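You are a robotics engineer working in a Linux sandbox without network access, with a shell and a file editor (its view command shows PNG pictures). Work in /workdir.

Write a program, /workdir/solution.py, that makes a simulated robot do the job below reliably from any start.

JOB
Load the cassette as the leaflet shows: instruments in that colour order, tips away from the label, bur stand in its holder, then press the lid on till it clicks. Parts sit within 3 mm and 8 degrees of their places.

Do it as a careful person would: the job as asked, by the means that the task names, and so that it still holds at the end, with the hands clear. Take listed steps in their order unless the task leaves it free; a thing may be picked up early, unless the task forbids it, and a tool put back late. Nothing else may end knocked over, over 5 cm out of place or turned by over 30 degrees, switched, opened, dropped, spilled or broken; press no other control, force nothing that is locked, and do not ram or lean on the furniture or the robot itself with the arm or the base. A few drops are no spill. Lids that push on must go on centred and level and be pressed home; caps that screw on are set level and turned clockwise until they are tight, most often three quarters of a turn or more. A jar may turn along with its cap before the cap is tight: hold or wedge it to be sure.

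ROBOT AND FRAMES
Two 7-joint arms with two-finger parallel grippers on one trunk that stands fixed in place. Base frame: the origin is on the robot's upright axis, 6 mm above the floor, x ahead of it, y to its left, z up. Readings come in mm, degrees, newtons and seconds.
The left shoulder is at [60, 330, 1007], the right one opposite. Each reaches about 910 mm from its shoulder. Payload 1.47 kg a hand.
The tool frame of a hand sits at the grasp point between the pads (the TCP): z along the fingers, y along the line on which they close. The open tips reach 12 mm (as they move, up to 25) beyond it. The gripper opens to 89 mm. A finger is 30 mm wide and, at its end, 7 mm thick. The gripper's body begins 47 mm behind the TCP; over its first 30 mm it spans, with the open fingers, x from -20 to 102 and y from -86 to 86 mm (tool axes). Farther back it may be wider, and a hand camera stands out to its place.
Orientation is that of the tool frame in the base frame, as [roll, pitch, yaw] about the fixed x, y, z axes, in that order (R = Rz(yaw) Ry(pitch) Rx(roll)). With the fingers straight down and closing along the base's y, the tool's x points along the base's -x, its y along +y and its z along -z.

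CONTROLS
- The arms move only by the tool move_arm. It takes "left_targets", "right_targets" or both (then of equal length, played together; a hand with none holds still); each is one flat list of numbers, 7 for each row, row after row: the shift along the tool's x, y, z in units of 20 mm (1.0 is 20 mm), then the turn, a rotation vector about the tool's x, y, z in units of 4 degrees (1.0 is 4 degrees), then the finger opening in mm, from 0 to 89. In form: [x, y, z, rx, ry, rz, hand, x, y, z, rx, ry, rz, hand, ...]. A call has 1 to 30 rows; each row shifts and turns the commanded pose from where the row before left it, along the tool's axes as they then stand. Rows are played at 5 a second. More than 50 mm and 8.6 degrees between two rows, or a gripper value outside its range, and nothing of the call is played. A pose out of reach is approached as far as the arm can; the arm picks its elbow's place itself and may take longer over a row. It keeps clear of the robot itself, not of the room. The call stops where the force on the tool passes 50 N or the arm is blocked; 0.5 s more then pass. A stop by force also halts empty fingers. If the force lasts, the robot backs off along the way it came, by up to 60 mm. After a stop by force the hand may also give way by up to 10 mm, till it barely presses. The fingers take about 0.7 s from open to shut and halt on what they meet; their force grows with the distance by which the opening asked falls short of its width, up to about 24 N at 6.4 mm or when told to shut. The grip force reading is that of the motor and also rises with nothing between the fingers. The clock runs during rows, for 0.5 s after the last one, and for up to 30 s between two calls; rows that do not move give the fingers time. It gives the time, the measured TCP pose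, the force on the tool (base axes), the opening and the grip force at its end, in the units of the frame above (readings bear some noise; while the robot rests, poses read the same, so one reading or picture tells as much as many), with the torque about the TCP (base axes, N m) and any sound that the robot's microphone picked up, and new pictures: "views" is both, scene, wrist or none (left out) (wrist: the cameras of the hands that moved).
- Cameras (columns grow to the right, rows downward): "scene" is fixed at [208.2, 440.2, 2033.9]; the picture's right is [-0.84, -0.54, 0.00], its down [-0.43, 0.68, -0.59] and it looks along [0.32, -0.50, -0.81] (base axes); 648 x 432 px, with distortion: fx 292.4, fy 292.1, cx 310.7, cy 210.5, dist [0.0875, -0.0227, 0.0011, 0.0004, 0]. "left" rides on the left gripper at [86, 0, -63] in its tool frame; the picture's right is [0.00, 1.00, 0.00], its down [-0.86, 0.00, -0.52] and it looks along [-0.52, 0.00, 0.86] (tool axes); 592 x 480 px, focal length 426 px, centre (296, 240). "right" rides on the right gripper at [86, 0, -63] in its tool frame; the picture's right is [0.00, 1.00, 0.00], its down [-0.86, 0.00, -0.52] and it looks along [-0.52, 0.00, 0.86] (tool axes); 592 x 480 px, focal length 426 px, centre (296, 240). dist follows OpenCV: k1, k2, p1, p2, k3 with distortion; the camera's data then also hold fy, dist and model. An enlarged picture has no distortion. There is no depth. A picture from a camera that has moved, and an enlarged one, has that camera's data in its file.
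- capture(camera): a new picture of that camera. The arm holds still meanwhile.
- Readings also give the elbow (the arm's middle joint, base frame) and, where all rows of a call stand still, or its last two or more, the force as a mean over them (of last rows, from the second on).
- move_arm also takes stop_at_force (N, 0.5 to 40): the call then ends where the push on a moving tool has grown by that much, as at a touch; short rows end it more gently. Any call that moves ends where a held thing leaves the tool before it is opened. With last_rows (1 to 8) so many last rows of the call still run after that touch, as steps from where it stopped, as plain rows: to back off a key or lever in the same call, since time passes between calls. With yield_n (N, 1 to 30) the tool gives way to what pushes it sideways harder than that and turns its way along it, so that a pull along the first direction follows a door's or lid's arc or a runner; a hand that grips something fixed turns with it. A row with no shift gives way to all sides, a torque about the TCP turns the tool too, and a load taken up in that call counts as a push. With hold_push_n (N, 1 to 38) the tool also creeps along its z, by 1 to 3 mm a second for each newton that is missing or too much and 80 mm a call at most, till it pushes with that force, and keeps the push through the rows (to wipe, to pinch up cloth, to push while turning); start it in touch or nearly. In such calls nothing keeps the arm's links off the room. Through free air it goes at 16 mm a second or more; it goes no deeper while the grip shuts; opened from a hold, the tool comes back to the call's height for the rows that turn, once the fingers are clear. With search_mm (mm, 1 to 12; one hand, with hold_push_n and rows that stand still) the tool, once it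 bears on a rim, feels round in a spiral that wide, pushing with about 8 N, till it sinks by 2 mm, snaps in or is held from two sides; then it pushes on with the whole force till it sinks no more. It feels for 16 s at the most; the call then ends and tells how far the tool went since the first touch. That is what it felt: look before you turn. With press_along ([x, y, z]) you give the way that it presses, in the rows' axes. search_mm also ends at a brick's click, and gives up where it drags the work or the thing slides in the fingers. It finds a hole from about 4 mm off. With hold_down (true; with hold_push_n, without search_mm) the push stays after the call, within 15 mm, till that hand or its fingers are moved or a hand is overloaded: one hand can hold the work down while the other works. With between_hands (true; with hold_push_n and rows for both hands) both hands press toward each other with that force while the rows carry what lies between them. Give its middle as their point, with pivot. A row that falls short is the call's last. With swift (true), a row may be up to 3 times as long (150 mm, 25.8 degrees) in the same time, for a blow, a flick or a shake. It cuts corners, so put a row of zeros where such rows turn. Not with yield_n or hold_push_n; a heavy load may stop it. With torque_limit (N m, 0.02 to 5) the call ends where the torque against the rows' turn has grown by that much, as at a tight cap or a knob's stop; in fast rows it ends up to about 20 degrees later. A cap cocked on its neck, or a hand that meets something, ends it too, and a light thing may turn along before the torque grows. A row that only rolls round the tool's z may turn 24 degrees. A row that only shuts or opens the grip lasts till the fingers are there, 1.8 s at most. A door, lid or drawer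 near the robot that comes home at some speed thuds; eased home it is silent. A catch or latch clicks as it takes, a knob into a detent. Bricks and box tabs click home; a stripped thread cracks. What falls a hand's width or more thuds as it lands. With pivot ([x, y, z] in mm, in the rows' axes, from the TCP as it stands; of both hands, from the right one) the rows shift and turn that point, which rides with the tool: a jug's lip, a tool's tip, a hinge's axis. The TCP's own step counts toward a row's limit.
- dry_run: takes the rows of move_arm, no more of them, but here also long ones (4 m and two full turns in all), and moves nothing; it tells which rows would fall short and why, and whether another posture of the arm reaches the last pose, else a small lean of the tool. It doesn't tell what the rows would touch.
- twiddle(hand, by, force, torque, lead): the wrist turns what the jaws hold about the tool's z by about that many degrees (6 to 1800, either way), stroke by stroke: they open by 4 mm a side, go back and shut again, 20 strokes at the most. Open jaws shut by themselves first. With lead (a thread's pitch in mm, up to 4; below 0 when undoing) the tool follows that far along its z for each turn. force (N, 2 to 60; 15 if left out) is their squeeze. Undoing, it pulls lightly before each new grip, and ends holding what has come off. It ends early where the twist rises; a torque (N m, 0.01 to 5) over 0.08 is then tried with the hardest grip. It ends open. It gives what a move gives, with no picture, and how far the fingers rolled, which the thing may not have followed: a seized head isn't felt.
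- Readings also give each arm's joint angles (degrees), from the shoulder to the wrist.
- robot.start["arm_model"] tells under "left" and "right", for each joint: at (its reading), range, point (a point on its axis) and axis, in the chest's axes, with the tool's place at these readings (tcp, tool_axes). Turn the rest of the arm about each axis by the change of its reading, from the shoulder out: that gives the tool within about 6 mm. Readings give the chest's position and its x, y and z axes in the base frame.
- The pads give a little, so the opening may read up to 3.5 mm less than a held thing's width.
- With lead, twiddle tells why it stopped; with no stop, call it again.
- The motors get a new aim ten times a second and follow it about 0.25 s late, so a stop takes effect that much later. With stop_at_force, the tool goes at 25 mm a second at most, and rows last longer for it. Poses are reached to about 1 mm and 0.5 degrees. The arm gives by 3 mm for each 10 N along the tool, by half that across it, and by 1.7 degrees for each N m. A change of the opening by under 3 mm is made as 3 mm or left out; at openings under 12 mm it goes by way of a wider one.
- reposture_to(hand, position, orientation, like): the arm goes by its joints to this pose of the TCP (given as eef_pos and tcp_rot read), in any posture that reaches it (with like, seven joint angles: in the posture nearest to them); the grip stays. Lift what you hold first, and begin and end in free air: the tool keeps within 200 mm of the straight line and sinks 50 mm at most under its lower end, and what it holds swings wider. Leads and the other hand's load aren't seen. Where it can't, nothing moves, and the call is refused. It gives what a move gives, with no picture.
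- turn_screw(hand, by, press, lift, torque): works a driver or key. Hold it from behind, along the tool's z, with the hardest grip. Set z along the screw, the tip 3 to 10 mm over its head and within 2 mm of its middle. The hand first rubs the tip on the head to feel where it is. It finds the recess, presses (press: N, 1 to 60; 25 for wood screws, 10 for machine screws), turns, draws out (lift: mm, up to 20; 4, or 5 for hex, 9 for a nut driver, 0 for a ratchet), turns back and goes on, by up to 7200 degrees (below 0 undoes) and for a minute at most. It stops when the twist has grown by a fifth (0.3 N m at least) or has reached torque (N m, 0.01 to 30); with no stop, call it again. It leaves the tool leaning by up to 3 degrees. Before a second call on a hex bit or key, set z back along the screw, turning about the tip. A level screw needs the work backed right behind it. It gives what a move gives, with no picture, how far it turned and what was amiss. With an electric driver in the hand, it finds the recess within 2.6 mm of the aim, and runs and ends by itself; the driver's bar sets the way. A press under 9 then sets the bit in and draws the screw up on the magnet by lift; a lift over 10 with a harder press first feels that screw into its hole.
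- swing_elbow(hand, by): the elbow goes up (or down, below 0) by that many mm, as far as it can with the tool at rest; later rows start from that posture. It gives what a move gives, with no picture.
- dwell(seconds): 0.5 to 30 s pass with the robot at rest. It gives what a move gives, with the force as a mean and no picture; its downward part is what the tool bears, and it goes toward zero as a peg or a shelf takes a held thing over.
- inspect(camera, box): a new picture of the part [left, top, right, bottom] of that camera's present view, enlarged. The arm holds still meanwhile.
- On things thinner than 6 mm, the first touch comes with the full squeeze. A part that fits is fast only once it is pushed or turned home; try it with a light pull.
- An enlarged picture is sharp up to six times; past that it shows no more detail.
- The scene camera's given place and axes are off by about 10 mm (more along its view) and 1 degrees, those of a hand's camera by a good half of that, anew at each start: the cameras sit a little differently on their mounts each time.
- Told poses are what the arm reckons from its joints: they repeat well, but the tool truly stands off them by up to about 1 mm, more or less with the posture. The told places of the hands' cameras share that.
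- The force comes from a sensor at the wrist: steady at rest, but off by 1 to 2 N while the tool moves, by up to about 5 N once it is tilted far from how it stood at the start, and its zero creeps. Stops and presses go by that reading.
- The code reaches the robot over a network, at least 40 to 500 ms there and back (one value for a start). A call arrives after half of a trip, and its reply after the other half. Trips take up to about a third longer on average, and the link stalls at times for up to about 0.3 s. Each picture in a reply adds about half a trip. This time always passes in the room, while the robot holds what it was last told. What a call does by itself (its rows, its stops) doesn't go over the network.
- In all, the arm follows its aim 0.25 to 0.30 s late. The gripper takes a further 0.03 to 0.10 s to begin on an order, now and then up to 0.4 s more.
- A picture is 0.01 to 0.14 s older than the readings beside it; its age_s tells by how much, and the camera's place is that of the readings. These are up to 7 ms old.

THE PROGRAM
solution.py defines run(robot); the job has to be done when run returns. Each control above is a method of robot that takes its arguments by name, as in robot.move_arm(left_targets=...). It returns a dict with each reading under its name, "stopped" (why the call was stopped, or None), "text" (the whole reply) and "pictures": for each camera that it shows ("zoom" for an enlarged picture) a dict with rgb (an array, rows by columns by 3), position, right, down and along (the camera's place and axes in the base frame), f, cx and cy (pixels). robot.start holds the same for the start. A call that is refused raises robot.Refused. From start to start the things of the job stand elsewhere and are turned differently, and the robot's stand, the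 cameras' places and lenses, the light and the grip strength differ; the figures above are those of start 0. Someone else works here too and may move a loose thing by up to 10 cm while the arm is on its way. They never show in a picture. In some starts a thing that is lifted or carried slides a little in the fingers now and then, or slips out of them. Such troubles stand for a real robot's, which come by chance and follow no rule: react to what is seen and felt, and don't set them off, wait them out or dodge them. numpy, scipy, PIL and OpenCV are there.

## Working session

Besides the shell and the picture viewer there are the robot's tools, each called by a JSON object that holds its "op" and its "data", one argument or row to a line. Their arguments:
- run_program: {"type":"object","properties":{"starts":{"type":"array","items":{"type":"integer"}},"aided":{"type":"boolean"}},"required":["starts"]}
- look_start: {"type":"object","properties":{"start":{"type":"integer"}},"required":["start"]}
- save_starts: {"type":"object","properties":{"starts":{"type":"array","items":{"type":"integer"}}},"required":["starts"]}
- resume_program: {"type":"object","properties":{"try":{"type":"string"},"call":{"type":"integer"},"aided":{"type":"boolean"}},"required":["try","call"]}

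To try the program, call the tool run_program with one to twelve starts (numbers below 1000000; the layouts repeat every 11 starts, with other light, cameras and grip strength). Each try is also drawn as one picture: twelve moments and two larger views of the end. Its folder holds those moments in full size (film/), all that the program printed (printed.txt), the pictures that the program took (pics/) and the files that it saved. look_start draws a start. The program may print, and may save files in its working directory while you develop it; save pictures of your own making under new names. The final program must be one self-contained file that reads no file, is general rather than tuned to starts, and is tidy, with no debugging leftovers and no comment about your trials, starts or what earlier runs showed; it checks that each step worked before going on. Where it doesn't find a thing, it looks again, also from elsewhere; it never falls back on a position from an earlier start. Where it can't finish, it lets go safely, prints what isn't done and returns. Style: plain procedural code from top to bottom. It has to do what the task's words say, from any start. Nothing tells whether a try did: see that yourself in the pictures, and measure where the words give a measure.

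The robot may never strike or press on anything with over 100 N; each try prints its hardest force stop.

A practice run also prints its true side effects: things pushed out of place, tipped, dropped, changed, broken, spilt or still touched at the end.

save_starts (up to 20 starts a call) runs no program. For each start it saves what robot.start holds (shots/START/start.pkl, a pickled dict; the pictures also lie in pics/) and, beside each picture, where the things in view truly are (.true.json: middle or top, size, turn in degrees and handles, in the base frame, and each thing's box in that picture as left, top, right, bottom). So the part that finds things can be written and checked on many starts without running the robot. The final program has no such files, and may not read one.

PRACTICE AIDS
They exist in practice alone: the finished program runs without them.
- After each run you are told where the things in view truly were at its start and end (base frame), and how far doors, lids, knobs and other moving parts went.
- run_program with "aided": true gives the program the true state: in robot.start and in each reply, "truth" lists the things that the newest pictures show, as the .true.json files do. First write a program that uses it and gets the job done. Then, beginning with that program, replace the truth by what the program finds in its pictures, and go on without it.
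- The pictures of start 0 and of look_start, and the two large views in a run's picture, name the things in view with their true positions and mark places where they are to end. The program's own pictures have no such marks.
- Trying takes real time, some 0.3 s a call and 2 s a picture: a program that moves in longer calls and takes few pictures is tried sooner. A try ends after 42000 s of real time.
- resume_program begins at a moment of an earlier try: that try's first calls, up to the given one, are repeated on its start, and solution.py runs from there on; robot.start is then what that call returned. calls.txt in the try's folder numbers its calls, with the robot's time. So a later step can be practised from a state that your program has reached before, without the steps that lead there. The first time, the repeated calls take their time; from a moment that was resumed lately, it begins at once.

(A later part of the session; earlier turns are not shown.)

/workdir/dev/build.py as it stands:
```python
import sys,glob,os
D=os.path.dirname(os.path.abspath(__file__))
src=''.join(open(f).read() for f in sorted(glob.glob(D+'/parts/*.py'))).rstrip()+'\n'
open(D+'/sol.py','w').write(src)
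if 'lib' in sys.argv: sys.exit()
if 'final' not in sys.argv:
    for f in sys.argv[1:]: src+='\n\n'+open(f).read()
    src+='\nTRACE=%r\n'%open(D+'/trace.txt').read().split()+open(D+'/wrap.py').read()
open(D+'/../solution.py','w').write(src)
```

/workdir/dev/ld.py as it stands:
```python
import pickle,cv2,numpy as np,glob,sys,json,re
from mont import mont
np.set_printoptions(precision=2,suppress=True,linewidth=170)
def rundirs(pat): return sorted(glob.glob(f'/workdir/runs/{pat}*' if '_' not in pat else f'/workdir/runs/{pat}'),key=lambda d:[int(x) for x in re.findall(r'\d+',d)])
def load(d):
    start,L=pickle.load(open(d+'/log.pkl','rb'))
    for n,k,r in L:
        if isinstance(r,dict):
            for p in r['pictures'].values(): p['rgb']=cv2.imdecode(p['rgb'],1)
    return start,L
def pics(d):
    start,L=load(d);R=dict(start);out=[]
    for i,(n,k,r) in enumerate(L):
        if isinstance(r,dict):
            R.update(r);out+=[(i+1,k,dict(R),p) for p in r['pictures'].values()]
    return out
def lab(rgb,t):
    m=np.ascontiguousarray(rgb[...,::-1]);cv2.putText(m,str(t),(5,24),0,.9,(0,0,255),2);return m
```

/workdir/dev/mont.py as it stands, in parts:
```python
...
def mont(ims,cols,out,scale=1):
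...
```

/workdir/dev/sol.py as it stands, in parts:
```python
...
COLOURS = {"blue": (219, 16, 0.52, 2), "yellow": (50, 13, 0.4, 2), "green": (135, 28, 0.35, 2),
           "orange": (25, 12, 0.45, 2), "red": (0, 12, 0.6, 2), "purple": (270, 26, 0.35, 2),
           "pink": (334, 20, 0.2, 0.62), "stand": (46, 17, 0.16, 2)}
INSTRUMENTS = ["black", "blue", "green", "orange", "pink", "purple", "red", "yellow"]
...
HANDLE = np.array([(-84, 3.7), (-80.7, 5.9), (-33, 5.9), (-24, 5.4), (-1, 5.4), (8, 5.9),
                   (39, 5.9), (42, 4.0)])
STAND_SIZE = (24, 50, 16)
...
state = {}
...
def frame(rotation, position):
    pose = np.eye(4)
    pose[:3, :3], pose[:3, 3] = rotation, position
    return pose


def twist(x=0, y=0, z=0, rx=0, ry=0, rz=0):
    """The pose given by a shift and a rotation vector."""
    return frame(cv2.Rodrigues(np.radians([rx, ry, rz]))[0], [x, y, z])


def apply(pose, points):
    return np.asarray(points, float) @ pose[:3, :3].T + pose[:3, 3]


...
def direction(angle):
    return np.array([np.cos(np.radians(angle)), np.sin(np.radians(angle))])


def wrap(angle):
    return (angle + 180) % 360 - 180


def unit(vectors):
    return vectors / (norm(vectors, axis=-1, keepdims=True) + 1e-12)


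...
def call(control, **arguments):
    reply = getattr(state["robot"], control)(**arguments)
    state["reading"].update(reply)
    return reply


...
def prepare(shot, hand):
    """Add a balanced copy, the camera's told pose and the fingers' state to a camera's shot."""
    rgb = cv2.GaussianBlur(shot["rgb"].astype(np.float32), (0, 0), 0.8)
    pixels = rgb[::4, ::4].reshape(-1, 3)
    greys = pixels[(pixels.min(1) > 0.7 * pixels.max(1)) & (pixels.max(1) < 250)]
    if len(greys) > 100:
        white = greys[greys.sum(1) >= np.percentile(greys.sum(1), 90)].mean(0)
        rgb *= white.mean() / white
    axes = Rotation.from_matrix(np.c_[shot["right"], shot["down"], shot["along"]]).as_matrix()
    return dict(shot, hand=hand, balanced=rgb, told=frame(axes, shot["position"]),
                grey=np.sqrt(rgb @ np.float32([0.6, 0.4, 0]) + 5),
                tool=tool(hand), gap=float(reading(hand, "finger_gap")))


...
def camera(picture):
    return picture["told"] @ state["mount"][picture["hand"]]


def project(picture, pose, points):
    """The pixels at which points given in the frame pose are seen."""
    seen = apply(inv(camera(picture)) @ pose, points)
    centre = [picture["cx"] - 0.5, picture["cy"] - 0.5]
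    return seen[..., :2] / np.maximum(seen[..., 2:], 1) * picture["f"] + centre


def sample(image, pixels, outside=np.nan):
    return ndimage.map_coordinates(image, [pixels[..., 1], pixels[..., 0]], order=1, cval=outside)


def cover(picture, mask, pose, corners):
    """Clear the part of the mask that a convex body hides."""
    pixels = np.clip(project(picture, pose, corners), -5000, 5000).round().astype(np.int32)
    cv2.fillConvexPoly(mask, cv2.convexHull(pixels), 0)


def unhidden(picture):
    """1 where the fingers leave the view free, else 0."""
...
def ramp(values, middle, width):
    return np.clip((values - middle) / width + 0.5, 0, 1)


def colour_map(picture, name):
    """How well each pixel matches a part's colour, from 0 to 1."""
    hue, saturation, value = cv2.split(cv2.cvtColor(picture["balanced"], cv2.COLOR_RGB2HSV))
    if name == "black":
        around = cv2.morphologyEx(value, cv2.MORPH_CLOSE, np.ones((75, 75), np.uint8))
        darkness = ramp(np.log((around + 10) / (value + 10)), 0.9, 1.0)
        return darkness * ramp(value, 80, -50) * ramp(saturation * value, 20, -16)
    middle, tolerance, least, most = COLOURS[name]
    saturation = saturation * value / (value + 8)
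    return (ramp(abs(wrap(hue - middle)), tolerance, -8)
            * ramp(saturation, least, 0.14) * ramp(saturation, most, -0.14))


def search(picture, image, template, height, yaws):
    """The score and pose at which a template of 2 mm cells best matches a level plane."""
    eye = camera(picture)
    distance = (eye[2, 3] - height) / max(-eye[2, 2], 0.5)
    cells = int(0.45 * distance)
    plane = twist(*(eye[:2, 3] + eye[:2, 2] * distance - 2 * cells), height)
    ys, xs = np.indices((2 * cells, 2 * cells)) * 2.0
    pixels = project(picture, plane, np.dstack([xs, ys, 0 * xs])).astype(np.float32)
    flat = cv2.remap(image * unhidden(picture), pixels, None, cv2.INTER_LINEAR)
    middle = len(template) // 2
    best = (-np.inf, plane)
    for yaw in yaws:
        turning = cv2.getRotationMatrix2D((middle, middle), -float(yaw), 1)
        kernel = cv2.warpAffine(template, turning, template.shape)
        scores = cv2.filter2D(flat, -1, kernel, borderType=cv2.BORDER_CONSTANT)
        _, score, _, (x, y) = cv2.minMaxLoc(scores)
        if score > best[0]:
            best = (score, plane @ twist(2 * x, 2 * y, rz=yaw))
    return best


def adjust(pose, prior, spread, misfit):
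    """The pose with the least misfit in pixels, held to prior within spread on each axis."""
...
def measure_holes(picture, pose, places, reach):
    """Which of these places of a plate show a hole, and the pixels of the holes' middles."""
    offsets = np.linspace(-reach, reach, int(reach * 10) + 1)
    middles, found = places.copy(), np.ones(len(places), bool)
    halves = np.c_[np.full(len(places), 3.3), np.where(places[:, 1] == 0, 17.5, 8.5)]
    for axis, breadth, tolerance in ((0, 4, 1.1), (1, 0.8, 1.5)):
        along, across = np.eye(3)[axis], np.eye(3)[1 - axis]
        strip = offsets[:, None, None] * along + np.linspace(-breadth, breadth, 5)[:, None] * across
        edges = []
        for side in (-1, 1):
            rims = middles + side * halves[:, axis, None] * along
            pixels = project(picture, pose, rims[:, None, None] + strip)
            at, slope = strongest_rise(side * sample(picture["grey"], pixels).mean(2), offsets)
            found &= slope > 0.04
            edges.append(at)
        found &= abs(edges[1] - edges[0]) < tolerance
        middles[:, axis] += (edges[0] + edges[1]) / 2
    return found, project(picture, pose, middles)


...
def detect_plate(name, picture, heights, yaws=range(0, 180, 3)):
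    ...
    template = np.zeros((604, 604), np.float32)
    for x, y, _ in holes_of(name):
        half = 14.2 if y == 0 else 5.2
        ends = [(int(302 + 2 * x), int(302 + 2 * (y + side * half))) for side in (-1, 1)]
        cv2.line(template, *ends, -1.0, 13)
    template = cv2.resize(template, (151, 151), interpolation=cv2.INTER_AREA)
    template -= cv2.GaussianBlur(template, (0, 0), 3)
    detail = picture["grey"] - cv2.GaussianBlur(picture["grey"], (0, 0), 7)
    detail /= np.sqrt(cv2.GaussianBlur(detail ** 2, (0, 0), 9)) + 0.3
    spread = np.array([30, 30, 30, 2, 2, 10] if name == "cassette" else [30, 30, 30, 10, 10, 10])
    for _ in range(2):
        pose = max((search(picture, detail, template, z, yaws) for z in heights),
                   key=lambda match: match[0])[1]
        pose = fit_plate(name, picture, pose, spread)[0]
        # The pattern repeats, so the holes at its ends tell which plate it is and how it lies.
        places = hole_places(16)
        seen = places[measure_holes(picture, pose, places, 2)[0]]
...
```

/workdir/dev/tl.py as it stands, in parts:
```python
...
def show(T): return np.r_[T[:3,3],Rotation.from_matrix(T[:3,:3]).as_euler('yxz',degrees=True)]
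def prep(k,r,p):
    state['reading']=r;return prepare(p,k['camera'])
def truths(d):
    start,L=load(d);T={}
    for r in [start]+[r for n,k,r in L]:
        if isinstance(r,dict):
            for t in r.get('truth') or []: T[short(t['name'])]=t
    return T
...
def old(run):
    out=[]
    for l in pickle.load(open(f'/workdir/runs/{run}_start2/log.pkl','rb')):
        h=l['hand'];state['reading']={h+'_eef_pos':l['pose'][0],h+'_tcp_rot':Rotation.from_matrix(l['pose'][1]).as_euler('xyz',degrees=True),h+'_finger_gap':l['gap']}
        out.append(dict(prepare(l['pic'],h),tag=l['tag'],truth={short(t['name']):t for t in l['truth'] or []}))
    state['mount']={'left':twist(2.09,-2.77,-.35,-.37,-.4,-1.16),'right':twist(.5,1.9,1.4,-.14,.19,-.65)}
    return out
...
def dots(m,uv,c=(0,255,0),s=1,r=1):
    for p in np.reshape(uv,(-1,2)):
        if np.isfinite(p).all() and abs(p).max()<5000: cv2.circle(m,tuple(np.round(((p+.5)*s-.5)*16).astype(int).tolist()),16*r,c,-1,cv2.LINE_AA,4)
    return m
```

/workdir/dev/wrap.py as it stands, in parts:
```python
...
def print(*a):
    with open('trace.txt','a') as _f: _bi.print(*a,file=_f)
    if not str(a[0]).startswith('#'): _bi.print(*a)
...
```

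```bash
cd /workdir/dev; cat > ed.py <<'E'
import glob
def sub(a,b,n=1):
    hits=[f for f in glob.glob('/workdir/dev/parts/*.py') if a in open(f).read()]
    assert len(hits)==1 or (n==0 and hits),(len(hits),a)
    for f in hits:
        s=open(f).read();assert n==0 or s.count(a)==n,(s.count(a),a);open(f,'w').write(s.replace(a,b))
def fn(name,text):
    import re
    for f in glob.glob('/workdir/dev/parts/*.py'):
        s=open(f).read();m=re.search(r'^def %s\(.*?(?=^def |^# ---|\Z)'%name,s,re.S|re.M)
        if m: open(f,'w').write(s[:m.start()]+(text.strip('\n')+'\n\n\n' if text else '')+s[m.end():]);return
    raise KeyError(name)
E
python3 - <<'E'
from ed import *
sub("grey=np.sqrt(rgb @ np.float32([0.6, 0.4, 0]) + 5),","grey=rgb @ np.float32([0.6, 0.4, 0]),")
sub("slope > 0.04","slope > 0.5");sub("((0, 4, 1.1), (1, 0.8, 1.5))","((0, 4, 1.3), (1, 0.8, 1.7))");sub("17.5, 8.5","17.3, 8.3");sub("9)) + 0.3","9)) + 5")
E
cat > parts/40_parts.py <<'E'
# ---------------------------------------------------------------- seeing instruments and bur stand

def centre_of(name):
    """The middle of the part of a thing that is looked at, in its own frame."""
    return np.array([0, -21 if name in INSTRUMENTS else 0, 8 if name == "stand" else 0], float)


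def corners_of(name):
    """Points whose hull is an instrument's handle or the bur stand's block."""
    ring = np.array([direction(angle) for angle in np.arange(5, 360, 10)])
    if name != "stand":
        return np.array([(r * a, y, r * b) for y, r in HANDLE[[0, 1, -2, -1]] for a, b in ring])
    inner = np.sign(ring) * (np.array(STAND_SIZE[:2]) / 2 - 3)
    layers = ((0, 3), (STAND_SIZE[2] - 1, 3), (STAND_SIZE[2], 2))
    return np.array([(x, y, z) for z, r in layers for x, y in inner + r * ring])


def detect_part(name, picture, height):
    """The score and rough pose of the best match for a part whose middle is at this height."""
    y, x = abs(np.indices((85, 85)) - 42) * 2
    if name == "stand":
        inside = (x <= 10) & (y <= 22)
        beside, beyond = (abs(x - 24) <= 3) & (y <= 22), (abs(y - 37) <= 3) & (x <= 10)
    else:
        inside = (x <= 4) & (y <= 60)
        beside, beyond = (abs(x - 11) <= 2) & (y <= 60), (abs(y - 74) <= 7) & (x <= 4)
    template = inside / inside.sum() - 0.7 * beside / beside.sum() - 0.4 * beyond / beyond.sum()
    score, pose = search(picture, colour_map(picture, name), template.astype(np.float32),
                         height, range(0, 180, 3))
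    return score, pose @ twist(*-centre_of(name))


def outline(name, picture, pose):
    """Points on a part's outline as a picture sees it, and the outline's outward normals."""
    corners = corners_of(name)
    pixels = project(picture, pose, corners)
    ring = cv2.convexHull(pixels.astype(np.float32), returnPoints=False)[:, 0]
    ring = np.r_[ring, ring[0]]
    sides = np.diff(pixels[ring], axis=0)
    run = np.r_[0, np.cumsum(norm(sides, axis=1))]
    stations = np.linspace(0, run[-1], 240, endpoint=False)
    points = np.array([np.interp(stations, run, values) for values in corners[ring].T]).T
    if name != "stand":
        narrowing = np.interp(points[:, 1], *HANDLE[1:-1].T) / HANDLE[1, 1]
        points[:, ::2] *= narrowing[:, None]
    along = unit(sides[np.clip(np.searchsorted(run, stations, "right") - 1, 0, len(sides) - 1)])
    return points, np.c_[along[:, 1], -along[:, 0]]


def measure_outline(name, picture, colour, free, pose, reach):
    """Outline points with their normals, the pixels where the colour ends, and which were found."""
    points, normals = outline(name, picture, pose)
    pixels = project(picture, pose, points)
    visible = sample(free, pixels + 4 * normals, 0) > 0.5
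    points, normals, pixels = points[visible], normals[visible], pixels[visible]
    offsets = np.arange(-reach - 4, reach + 4.1, 0.5)
    probes = pixels[:, None] + offsets[:, None] * normals[:, None]
    match = sample(colour, probes)
    fall = np.nan_to_num(match[:, :-12] - match[:, 12:])[:, 2:-2]
    rgb = np.dstack([sample(channel, probes) for channel in cv2.split(picture["balanced"])])
    contrast = np.nan_to_num(norm(np.gradient(rgb, axis=1), axis=2))[:, 8:-8]
    offsets = offsets[8:-8]
    merit = np.maximum(fall, 0) * np.sqrt(contrast) * (1 - 0.3 * abs(offsets) / reach)
    rows, best = np.arange(len(merit)), merit.argmax(1)
    weights = np.maximum(contrast - 0.6 * contrast[rows, best, None], 0)
    weights = weights * (abs(offsets - offsets[best, None]) < 2.6) + 1e-12
    shift = (weights * offsets).sum(1) / weights.sum(1)
    return points, normals, pixels + shift[:, None] * normals, fall[rows, best] > 0.25


def fit_part(name, pictures, prior, spread, reaches=(24, 16, 10, 6, 4)):
    """Refine a part's pose by its outline. Returns it and the least share of outline found."""
    maps = [(picture, colour_map(picture, name), unhidden(picture)) for picture in pictures]

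    def misses(trial):
        return [((project(picture, trial, points) - pixels) * normals).sum(1)[found]
                for picture, (points, normals, pixels, found) in zip(pictures, edges)]

    pose = prior
    for reach in reaches:
        edges = [measure_outline(name, *view, pose, reach) for view in maps]
        pose = adjust(pose, prior, spread, lambda trial: np.concatenate(misses(trial)))
    shares = [np.exp(-(miss / 2) ** 2).sum() / max(len(edge[0]), 80)
              for miss, edge in zip(misses(pose), edges)]
    return pose, min(shares)


def end_for_end(pose):
    return pose @ twist(y=HANDLE[0, 0] + HANDLE[-1, 0], rz=180)


def neck_contrast(pictures, pose):
    """How clearly an instrument's steel neck shows beyond the handle."""
    ys, widths = np.meshgrid(np.linspace(45, 62, 18), np.linspace(-1, 1, 21))
    widths = widths * np.interp(ys, [42, 57], [5.5, 2.2])
    total = 0
    for picture in pictures:
        across = unit(np.cross([0, 1, 0], apply(inv(pose), camera(picture)[:3, 3])))
        points = ys[..., None] * [0, 1, 0] + widths[..., None] * across
        rises = np.diff(np.log(sample(picture["grey"], project(picture, pose, points)) + 20), axis=0)
        total += abs(np.median(np.nan_to_num(rises), axis=1)).sum()
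    return total


E
cat > t2.py <<'E'
from tl import *
ims=[]
for d in rundirs('008'):
    P=[prep(*p[1:]) for p in pics(d)];P=[P[k] for k in(0,1,3)];tr=truths(d);o=d[-7:];z=tr['cassette']['foot_top_z'][0];t=time.time()
    for n in INSTRUMENTS+['stand']:
        g=twist(*tr[n]['centre'],rz=tr[n]['yaw']);good=(0,);bad=0
        for p in P:
            s,T=detect_part(n,p,z+(20 if n!='stand' else 12))
            if norm((apply(T,centre_of(n))-apply(g,centre_of(n)))[:2])<30: good=max(good,(s,T,p),key=lambda x:x[0])
            else: bad=max(bad,s)
        s,T,p=good;T,q=fit_part(n,[p],T,np.array([20,20,3,.05,.001,20]),(8,6,4))
        if T[:3,1]@g[:3,1]<0 and n!='stand':T=end_for_end(T)
        o+=f' | {n[:3]} {s*100:.0f}/{bad*100:.0f} q{q*100:.0f} {neck_contrast([p],T)*100:.0f}:{neck_contrast([p],end_for_end(T))*100:.0f}'
    print(o,round(time.time()-t))
E
python3 t2.py
```

```text
_start0 | bla 93/67 q97 72:2 | blu 93/2 q97 44:1 | gre 94/0 q95 30:2 | ora 37/71 q44 0:1 | pin 92/76 q84 0:5 | pur 96/0 q98 32:7 | red 94/0 q99 50:2 | yel 98/6 q94 41:8 | sta 100/18 q96 2:3 7
_start1 | bla 92/36 q97 61:2 | blu 98/15 q97 50:2 | gre 96/0 q95 39:3 | ora 100/1 q95 68:3 | pin 100/10 q86 55:1 | pur 99/0 q98 44:4 | red 95/1 q99 43:8 | yel 99/53 q98 49:2 | sta 100/17 q95 0:0 7
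_start3 | bla 77/51 q99 69:1 | blu 98/27 q99 79:1 | gre 97/0 q99 82:1 | ora 100/0 q96 71:1 | pin 100/1 q89 68:1 | pur 97/0 q97 53:1 | red 88/2 q97 69:1 | yel 89/2 q97 61:1 | sta 99/14 q96 0:1 6Traceback (most recent call last):
  File "/workdir/dev/t2.py", line 11, in <module>
    s,T,p=good;T,q=fit_part(n,[p],T,np.array([20,20,3,.05,.001,20]),(8,6,4))
    ^^^^^
ValueError: not enough values to unpack (expected 3, got 1)
```

```bash
cd /workdir/dev; sed -i 's/        s,T,p=good;/        if len(good)==1: o+=f" | {n} MISSED {bad:.2f}";continue\n        s,T,p=good;/; s/for d in rundirs(.008.):/for d in rundirs("008")[3:]:/' t2.py; python3 t2.py; python3 - <<'E'
from tl import *
ims=[]
for s in(4,5,10):
    d=rundirs(f'008_start{s}')[0];p=prep(*pics(d)[0][1:]);ims+=[lab(np.clip(p['balanced'],0,255).astype('u1'),s)]+[lab((np.dstack([colour_map(p,n) for n in ns])*255*(.5+.5*unhidden(p)[...,None])).astype('u1'),ns) for ns in(('pink','stand','black'),('red','orange','blue'))]
mont(ims,3,'/tmp/a.png',.9)
E
```

```text
_start4 | bla 67/54 q98 60:0 | blu 93/15 q99 46:0 | gre 93/0 q99 50:0 | ora 98/0 q96 54:0 | pin 91/1 q92 53:0 | pur 95/0 q98 53:0 | red 88/1 q97 48:1 | yel 94/1 q98 41:2 | stand MISSED 0.57 6
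_start5 | bla 74/49 q97 19:1 | blu 90/10 q97 30:1 | gre 92/65 q94 38:1 | ora 98/0 q92 28:1 | pin 99/7 q80 29:1 | pur 93/0 q98 32:1 | red 86/0 q98 34:1 | yel 97/17 q97 22:1 | sta 100/0 q93 0:0 7
_start6 | bla 89/55 q99 48:2 | blu 91/10 q98 44:2 | gre 91/0 q97 0:3 | ora 78/58 q70 34:8 | pin 88/0 q89 40:2 | pur 91/0 q98 43:4 | red 90/7 q98 35:4 | yel 96/16 q96 41:5 | sta 100/29 q94 1:0 6
_start7 | bla 87/53 q97 41:3 | blu 91/11 q99 51:1 | gre 94/4 q96 77:1 | ora 98/1 q93 52:2 | pin 99/0 q80 57:3 | pur 92/0 q98 31:2 | red 91/0 q97 45:2 | yel 98/4 q95 31:4 | sta 100/18 q96 1:3 6
_start8 | bla 96/52 q99 37:2 | blu 96/11 q99 37:2 | gre 98/0 q99 52:1 | ora 99/17 q94 36:3 | pin 99/56 q76 47:2 | pur 95/1 q96 49:3 | red 95/0 q98 43:6 | yel 99/17 q94 38:7 | sta 100/31 q92 0:0 6
_start9 | bla 88/45 q96 37:1 | blu 96/14 q98 47:2 | gre 97/0 q95 49:1 | ora 99/0 q90 46:2 | pin 100/1 q79 46:1 | pur 98/0 q99 27:2 | red 93/0 q98 30:3 | yel 100/4 q93 33:3 | sta 100/18 q89 2:1 6
start10 | bla 87/49 q98 32:1 | blu 89/3 q99 51:2 | gre 92/0 q99 55:2 | ora 98/0 q91 58:1 | pin 99/0 q78 48:1 | pur 93/0 q98 29:3 | red 92/1 q97 27:4 | yel 97/2 q91 28:6 | sta 100/22 q98 1:2 5
start13 | bla 91/61 q97 33:2 | blu 94/4 q96 25:1 | gre 98/0 q98 31:1 | ora 100/0 q94 27:4 | pin 100/0 q70 40:1 | pur 98/0 q99 49:1 | red 92/0 q99 44:1 | yel 99/29 q96 27:2 | sta 100/0 q98 0:0 6
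```

View /tmp/a.png

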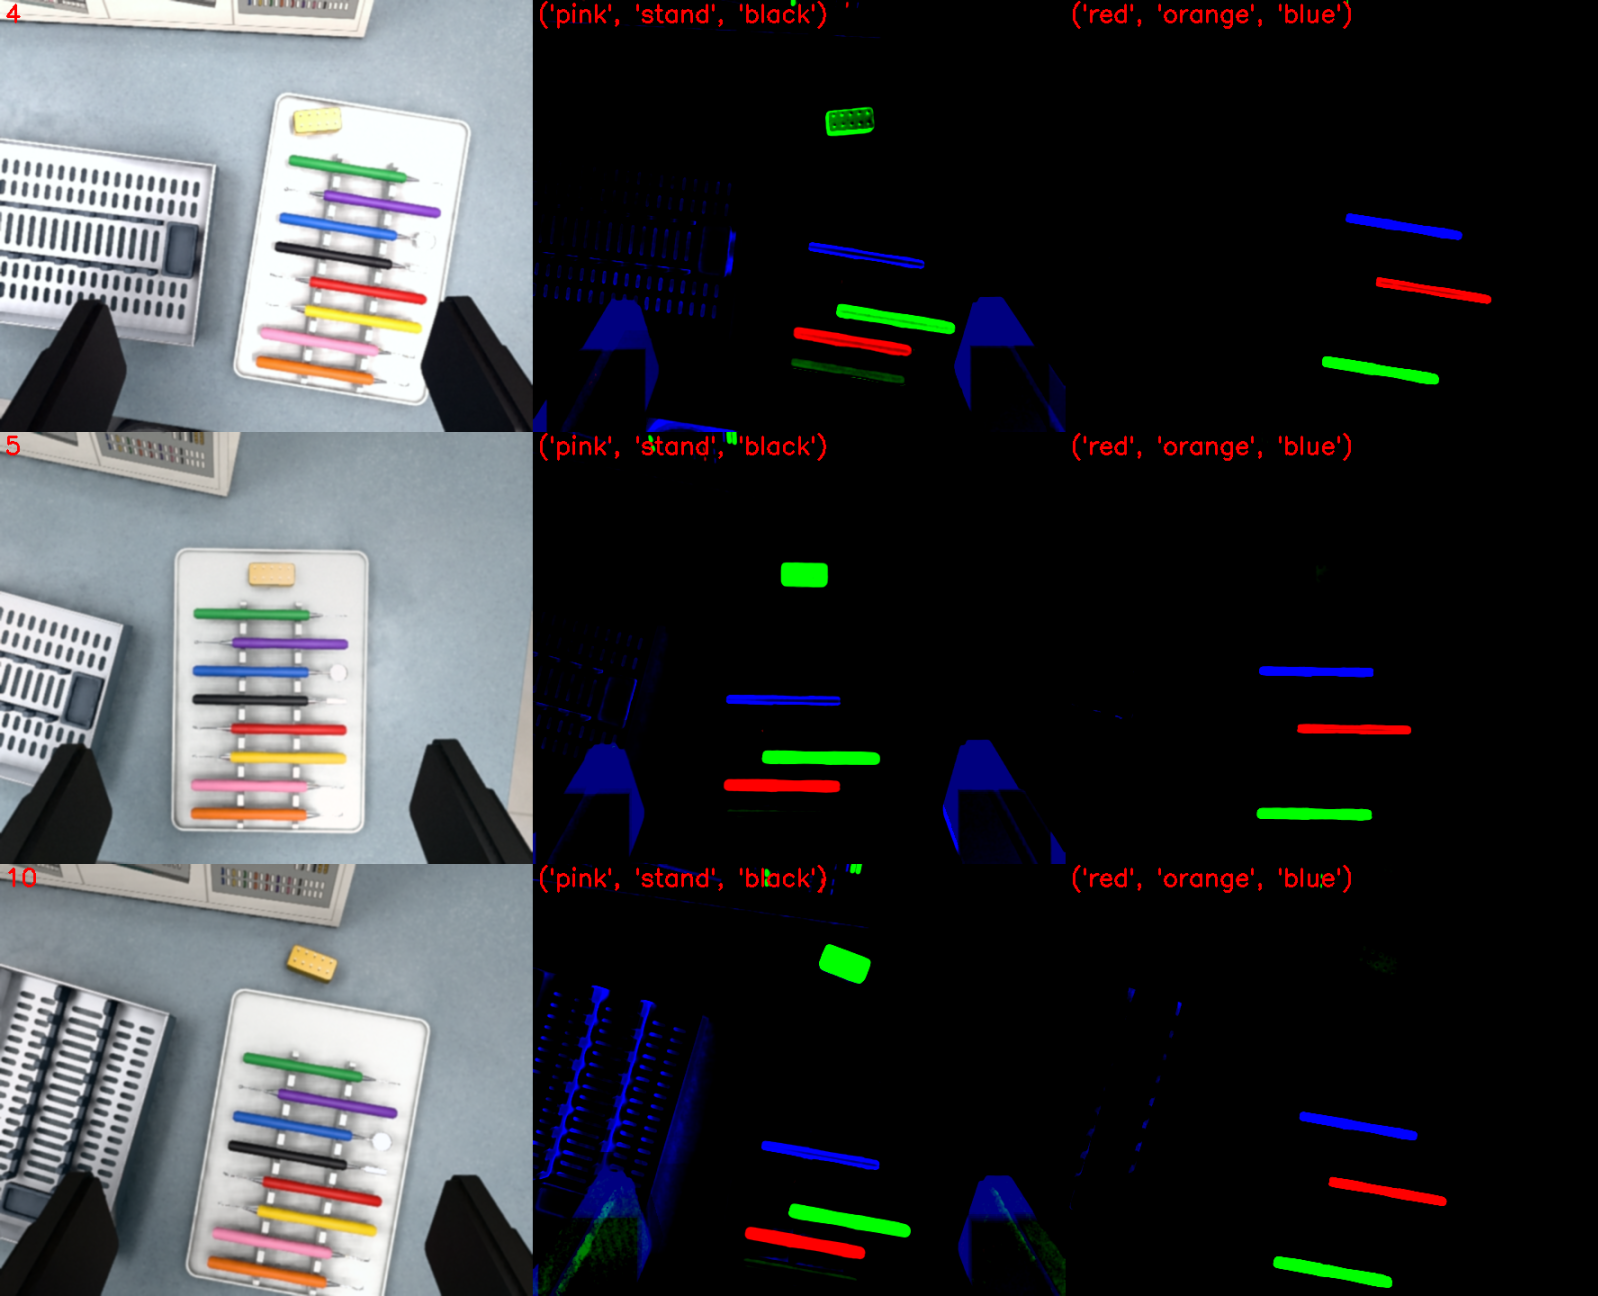

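```bash
cd /workdir/dev; python3 - <<'E'
from ed import *
fn('colour_map','''
def colour_map(picture, name):
    """How well each pixel matches a part's colour, from 0 to 1, with highlights filled in."""
    hue, saturation, value = cv2.split(cv2.cvtColor(picture["balanced"], cv2.COLOR_RGB2HSV))
    if name == "black":
        around = cv2.morphologyEx(value, cv2.MORPH_CLOSE, np.ones((101, 101), np.uint8))
        match = (ramp(np.log((around + 10) / (value + 10)), 0.9, 1.0)
                 * ramp(value, 80, -50) * ramp(saturation * value, 20, -16))
    else:
        middle, tolerance, least, most = COLOURS[name]
        saturation = saturation * value / (value + 8)
        match = (ramp(abs(wrap(hue - middle)), tolerance, -8)
                 * ramp(saturation, least, 0.14) * ramp(saturation, most, -0.14))
    size = 11 if name == "stand" else 5
    return cv2.morphologyEx(match, cv2.MORPH_CLOSE, np.ones((size, size), np.uint8))
''')
sub('(46, 17, 0.16, 2)','(48, 17, 0.14, 2)')
sub('''    score, pose = search(picture, colour_map(picture, name), template.astype(np.float32),
                         height, range(0, 180, 3))
    return score, pose @ twist(*-centre_of(name))
''','''    colour, best = colour_map(picture, name), (0, None)
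    for _ in range(3):
        score, pose = search(picture, colour, template.astype(np.float32), height, range(0, 180, 3))
        if score < best[0] + 0.05:
            break
        pose = pose @ twist(*-centre_of(name))
        cover(picture, colour, pose, corners_of(name))
        pose, share = fit_part(name, [picture], pose, np.array([20, 20, 3, 1, 0.01, 20]), (10, 6, 4))
        if score * share > best[0]:
            best = (score * share, tip_first(name, [picture], pose))
    return best
''')
sub('''    return total
''','''    return total


def tip_first(name, pictures, pose):
    """An instrument's pose, turned round if its neck shows at the other end."""
    turned = end_for_end(pose)
    if name in INSTRUMENTS and neck_contrast(pictures, turned) > neck_contrast(pictures, pose):
        return turned
    return pose
''')
E
cat > parts/45_leaflet.py <<'E'
# ---------------------------------------------------------------- reading the leaflet

def rainbow_spot(picture):
    """The pixel round which all the handle colours lie closest together."""
    nearness = [cv2.GaussianBlur(colour_map(picture, name), (0, 0), 25)
                for name in INSTRUMENTS if name != "black"]
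    _, strength, _, spot = cv2.minMaxLoc(np.min(nearness, axis=0))
    return spot if strength > 0.001 else None


def colour_order(picture):
    """The colours of a row of eight upright bars from left to right, or None."""
    maps = cv2.resize(np.dstack([colour_map(picture, name) for name in INSTRUMENTS]),
                      None, fx=0.5, fy=0.5)
    height, width = maps.shape[:2]
    best = (0.3, None)
    for angle in range(-40, 41, 4):
        turning = cv2.getRotationMatrix2D((width / 2, height / 2), angle, 1)
        bars = np.array([cv2.dilate(cv2.blur(cv2.warpAffine(one, turning, (width, height)), (3, 61)),
                                    np.ones((1, 5), np.uint8))[40:-40:8] for one in cv2.split(maps)])
        bars = 2 * bars - bars.max(0) * 1.0 - 0.2 * (bars.sum(0) - bars)
        for pitch in np.arange(9, 28, 0.4):
            columns = np.arange(width - 8 * pitch)[:, None] + pitch * np.arange(8)
            evidence = bars[:, :, columns.round().astype(int)]
            weakest = np.minimum(evidence.max(3).min(0), evidence.max(0).min(2))
            row, first = np.unravel_index(weakest.argmax(), weakest.shape)
            order = [INSTRUMENTS[i] for i in evidence[:, row, first].argmax(0)]
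            if weakest.max() > best[0] and len(set(order)) == 8:
                best = (weakest.max(), order)
    return best[1]


def read_leaflet():
    """The colour order that the leaflet draws; in its drawing the holder is on the right."""
    behind = state["where"]["cassette"][1, 3]
    for lean, aside in itertools.product((50, 42), (0, -200, 200, -400, 400)):
        hand = "left" if behind + aside > 0 else "right"
        picture = overview(hand, [820, behind + aside], 480, lean)
        spot = rainbow_spot(picture)
        if spot is None:
            continue
        left, top = np.clip(np.array(spot) - [99, 80], 0, [592 - 198, 480 - 160]).tolist()
        reply = call("inspect", camera=hand, box=[left, top, left + 198, top + 160])
        order = colour_order(prepare(reply["pictures"]["zoom"], hand))
        if order:
            return order
    raise RuntimeError("the leaflet cannot be read")


E
cat > t3.py <<'E'
from tl import *
import inspect
exec(inspect.getsource(colour_order).replace('return best[1]','return best'))
for d in rundirs('008'):
    P=pics(d);o=d[-7:]
    for k in(2,4):
        p=prep(*P[k][1:]);s=rainbow_spot(p)
        if s:
            l,t=np.clip(np.array(s)-[99,80],0,[394,320]);z=dict(P[k][3],rgb=cv2.resize(p['rgb'][t:t+160,l:l+198],(592,480),interpolation=cv2.INTER_CUBIC));t=time.time()
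            r=colour_order(prepare(z,p['hand']));o+=f' {s} {r[0]:.2f} {r[1] and "".join(x[:2] for x in r[1])} {time.time()-t:.1f}s'
    print(o)
L=old('005');ims=[];names=['blue','yellow','orange','red','purple','black','pink','stand']
for i,p in enumerate(L[:40]):
    n=names[i//5]
    if p['tag'] not in('hover','after') or n not in p['truth']:continue
    s,T=detect_part(n,p,765);g=p['truth'][n]
    if T is None: print(n,'none');continue
    T,q=fit_part(n,[p],T,np.array([20,20,10,3,.01,20]));print(n,p['tag'],round(s,2),round(q,2),show(inv(twist(*g['centre'],rz=g['yaw']))@T),round(neck_contrast([p],T),2),round(neck_contrast([p],end_for_end(T)),2))
    a,b,uv,ok=measure_outline(n,p,colour_map(p,n),unhidden(p),T,4);m=dots(dots(lab(p['rgb'],n),project(p,T,a),(0,0,255)),uv[ok]);ims+=[m[:,200:400],(colour_map(p,n)*255).astype('u1')[:,200:400]]
mont(ims,10,'/tmp/a.png',.9)
E
python3 t3.py
```

```text
_start0 (243, 156) 0.74 blyegrorrepupibl 0.6s
_start1 (144, 188) 0.71 blyegrorrepupibl 0.6s
_start3 (367, 151) 0.77 blyegrorrepupibl 0.6s
_start4 (317, 119) 0.66 blyegrorrepupibl 0.6s (553, 69) 0.30 None 0.6s
_start5 (165, 113) 0.54 blyegrorrepupibl 0.6s (435, 100) 0.70 blyegrorrepupibl 0.6s
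_start6 (44, 79) 0.58 blyegrorrepupibl 0.6s (277, 101) 0.78 blyegrorrepupibl 0.6s
_start7 (137, 72) 0.64 blyegrorrepupibl 0.6s (393, 78) 0.60 blyegrorrepupibl 0.6s
_start8 (136, 100) 0.68 blyegrorrepupibl 0.6s (388, 109) 0.70 blyegrorrepupibl 0.6s
_start9 (200, 113) 0.67 blyegrorrepupibl 0.6s (467, 80) 0.71 blyegrorrepupibl 0.6s
start10 (290, 127) 0.66 blyegrorrepupibl 0.6s (547, 70) 0.30 None 0.6s
start13 (45, 93) 0.48 blyegrorrepupibl 0.6s (297, 122) 0.71 blyegrorrepupibl 0.6s
blue hover 0.92 0.98 [ 0.89 -0.55 -1.51  0.    0.88  0.39] 1.62 0.05
blue after 0.86 0.94 [ 0.83 -1.71 -0.63 -0.    1.36 -0.12] 2.8 0.07
yellow hover 0.98 0.98 [-1.12 -2.84 -4.24  0.   -0.9   0.65] 1.07 0.04
yellow none
orange hover 0.86 0.91 [ 0.98 -0.23 -0.82  0.01  1.9  -0.39] 1.49 0.06
orange after 0.84 0.92 [ 0.34 -1.37 -0.38  0.    1.86 -0.81] 1.99 0.03
red hover 0.96 0.96 [-0.36 -1.01 -3.58 -0.    0.53  0.23] 0.99 0.03
red after 0.86 0.94 [ 0.06  0.97 -0.82 -0.    1.63 93.55] 3.1 0.04
purple hover 0.95 0.95 [-0.34 -1.12 -1.91 -0.01  1.18  0.52] 1.01 0.04
purple after 0.87 0.94 [ 0.94 -0.62 -1.35 -0.01  1.32  0.2 ] 1.99 0.08
black hover 0.78 0.89 [ 1.28 -2.48 -3.27 -0.    0.71  0.47] 1.57 0.05
black after 0.42 0.87 [ 176.14  -30.67 -132.89   -1.14  -14.97   -3.3 ] 0.97 0.01
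pink hover 0.79 0.86 [ 0.88 -3.03 -4.02 -0.01  1.87  0.86] 1.32 0.07
pink after 0.67 0.81 [  0.61  -3.2    0.09  -0.05 -11.49   0.39] 2.4 0.03
stand hover 0.95 0.95 [ -0.29  -1.28 -12.89   0.01   0.28   1.  ] 0.05 0.02
stand after 0.83 0.83 [  -0.92    1.51   -8.62   -0.01   -7.01 -178.1 ] 0.56 0.0
```

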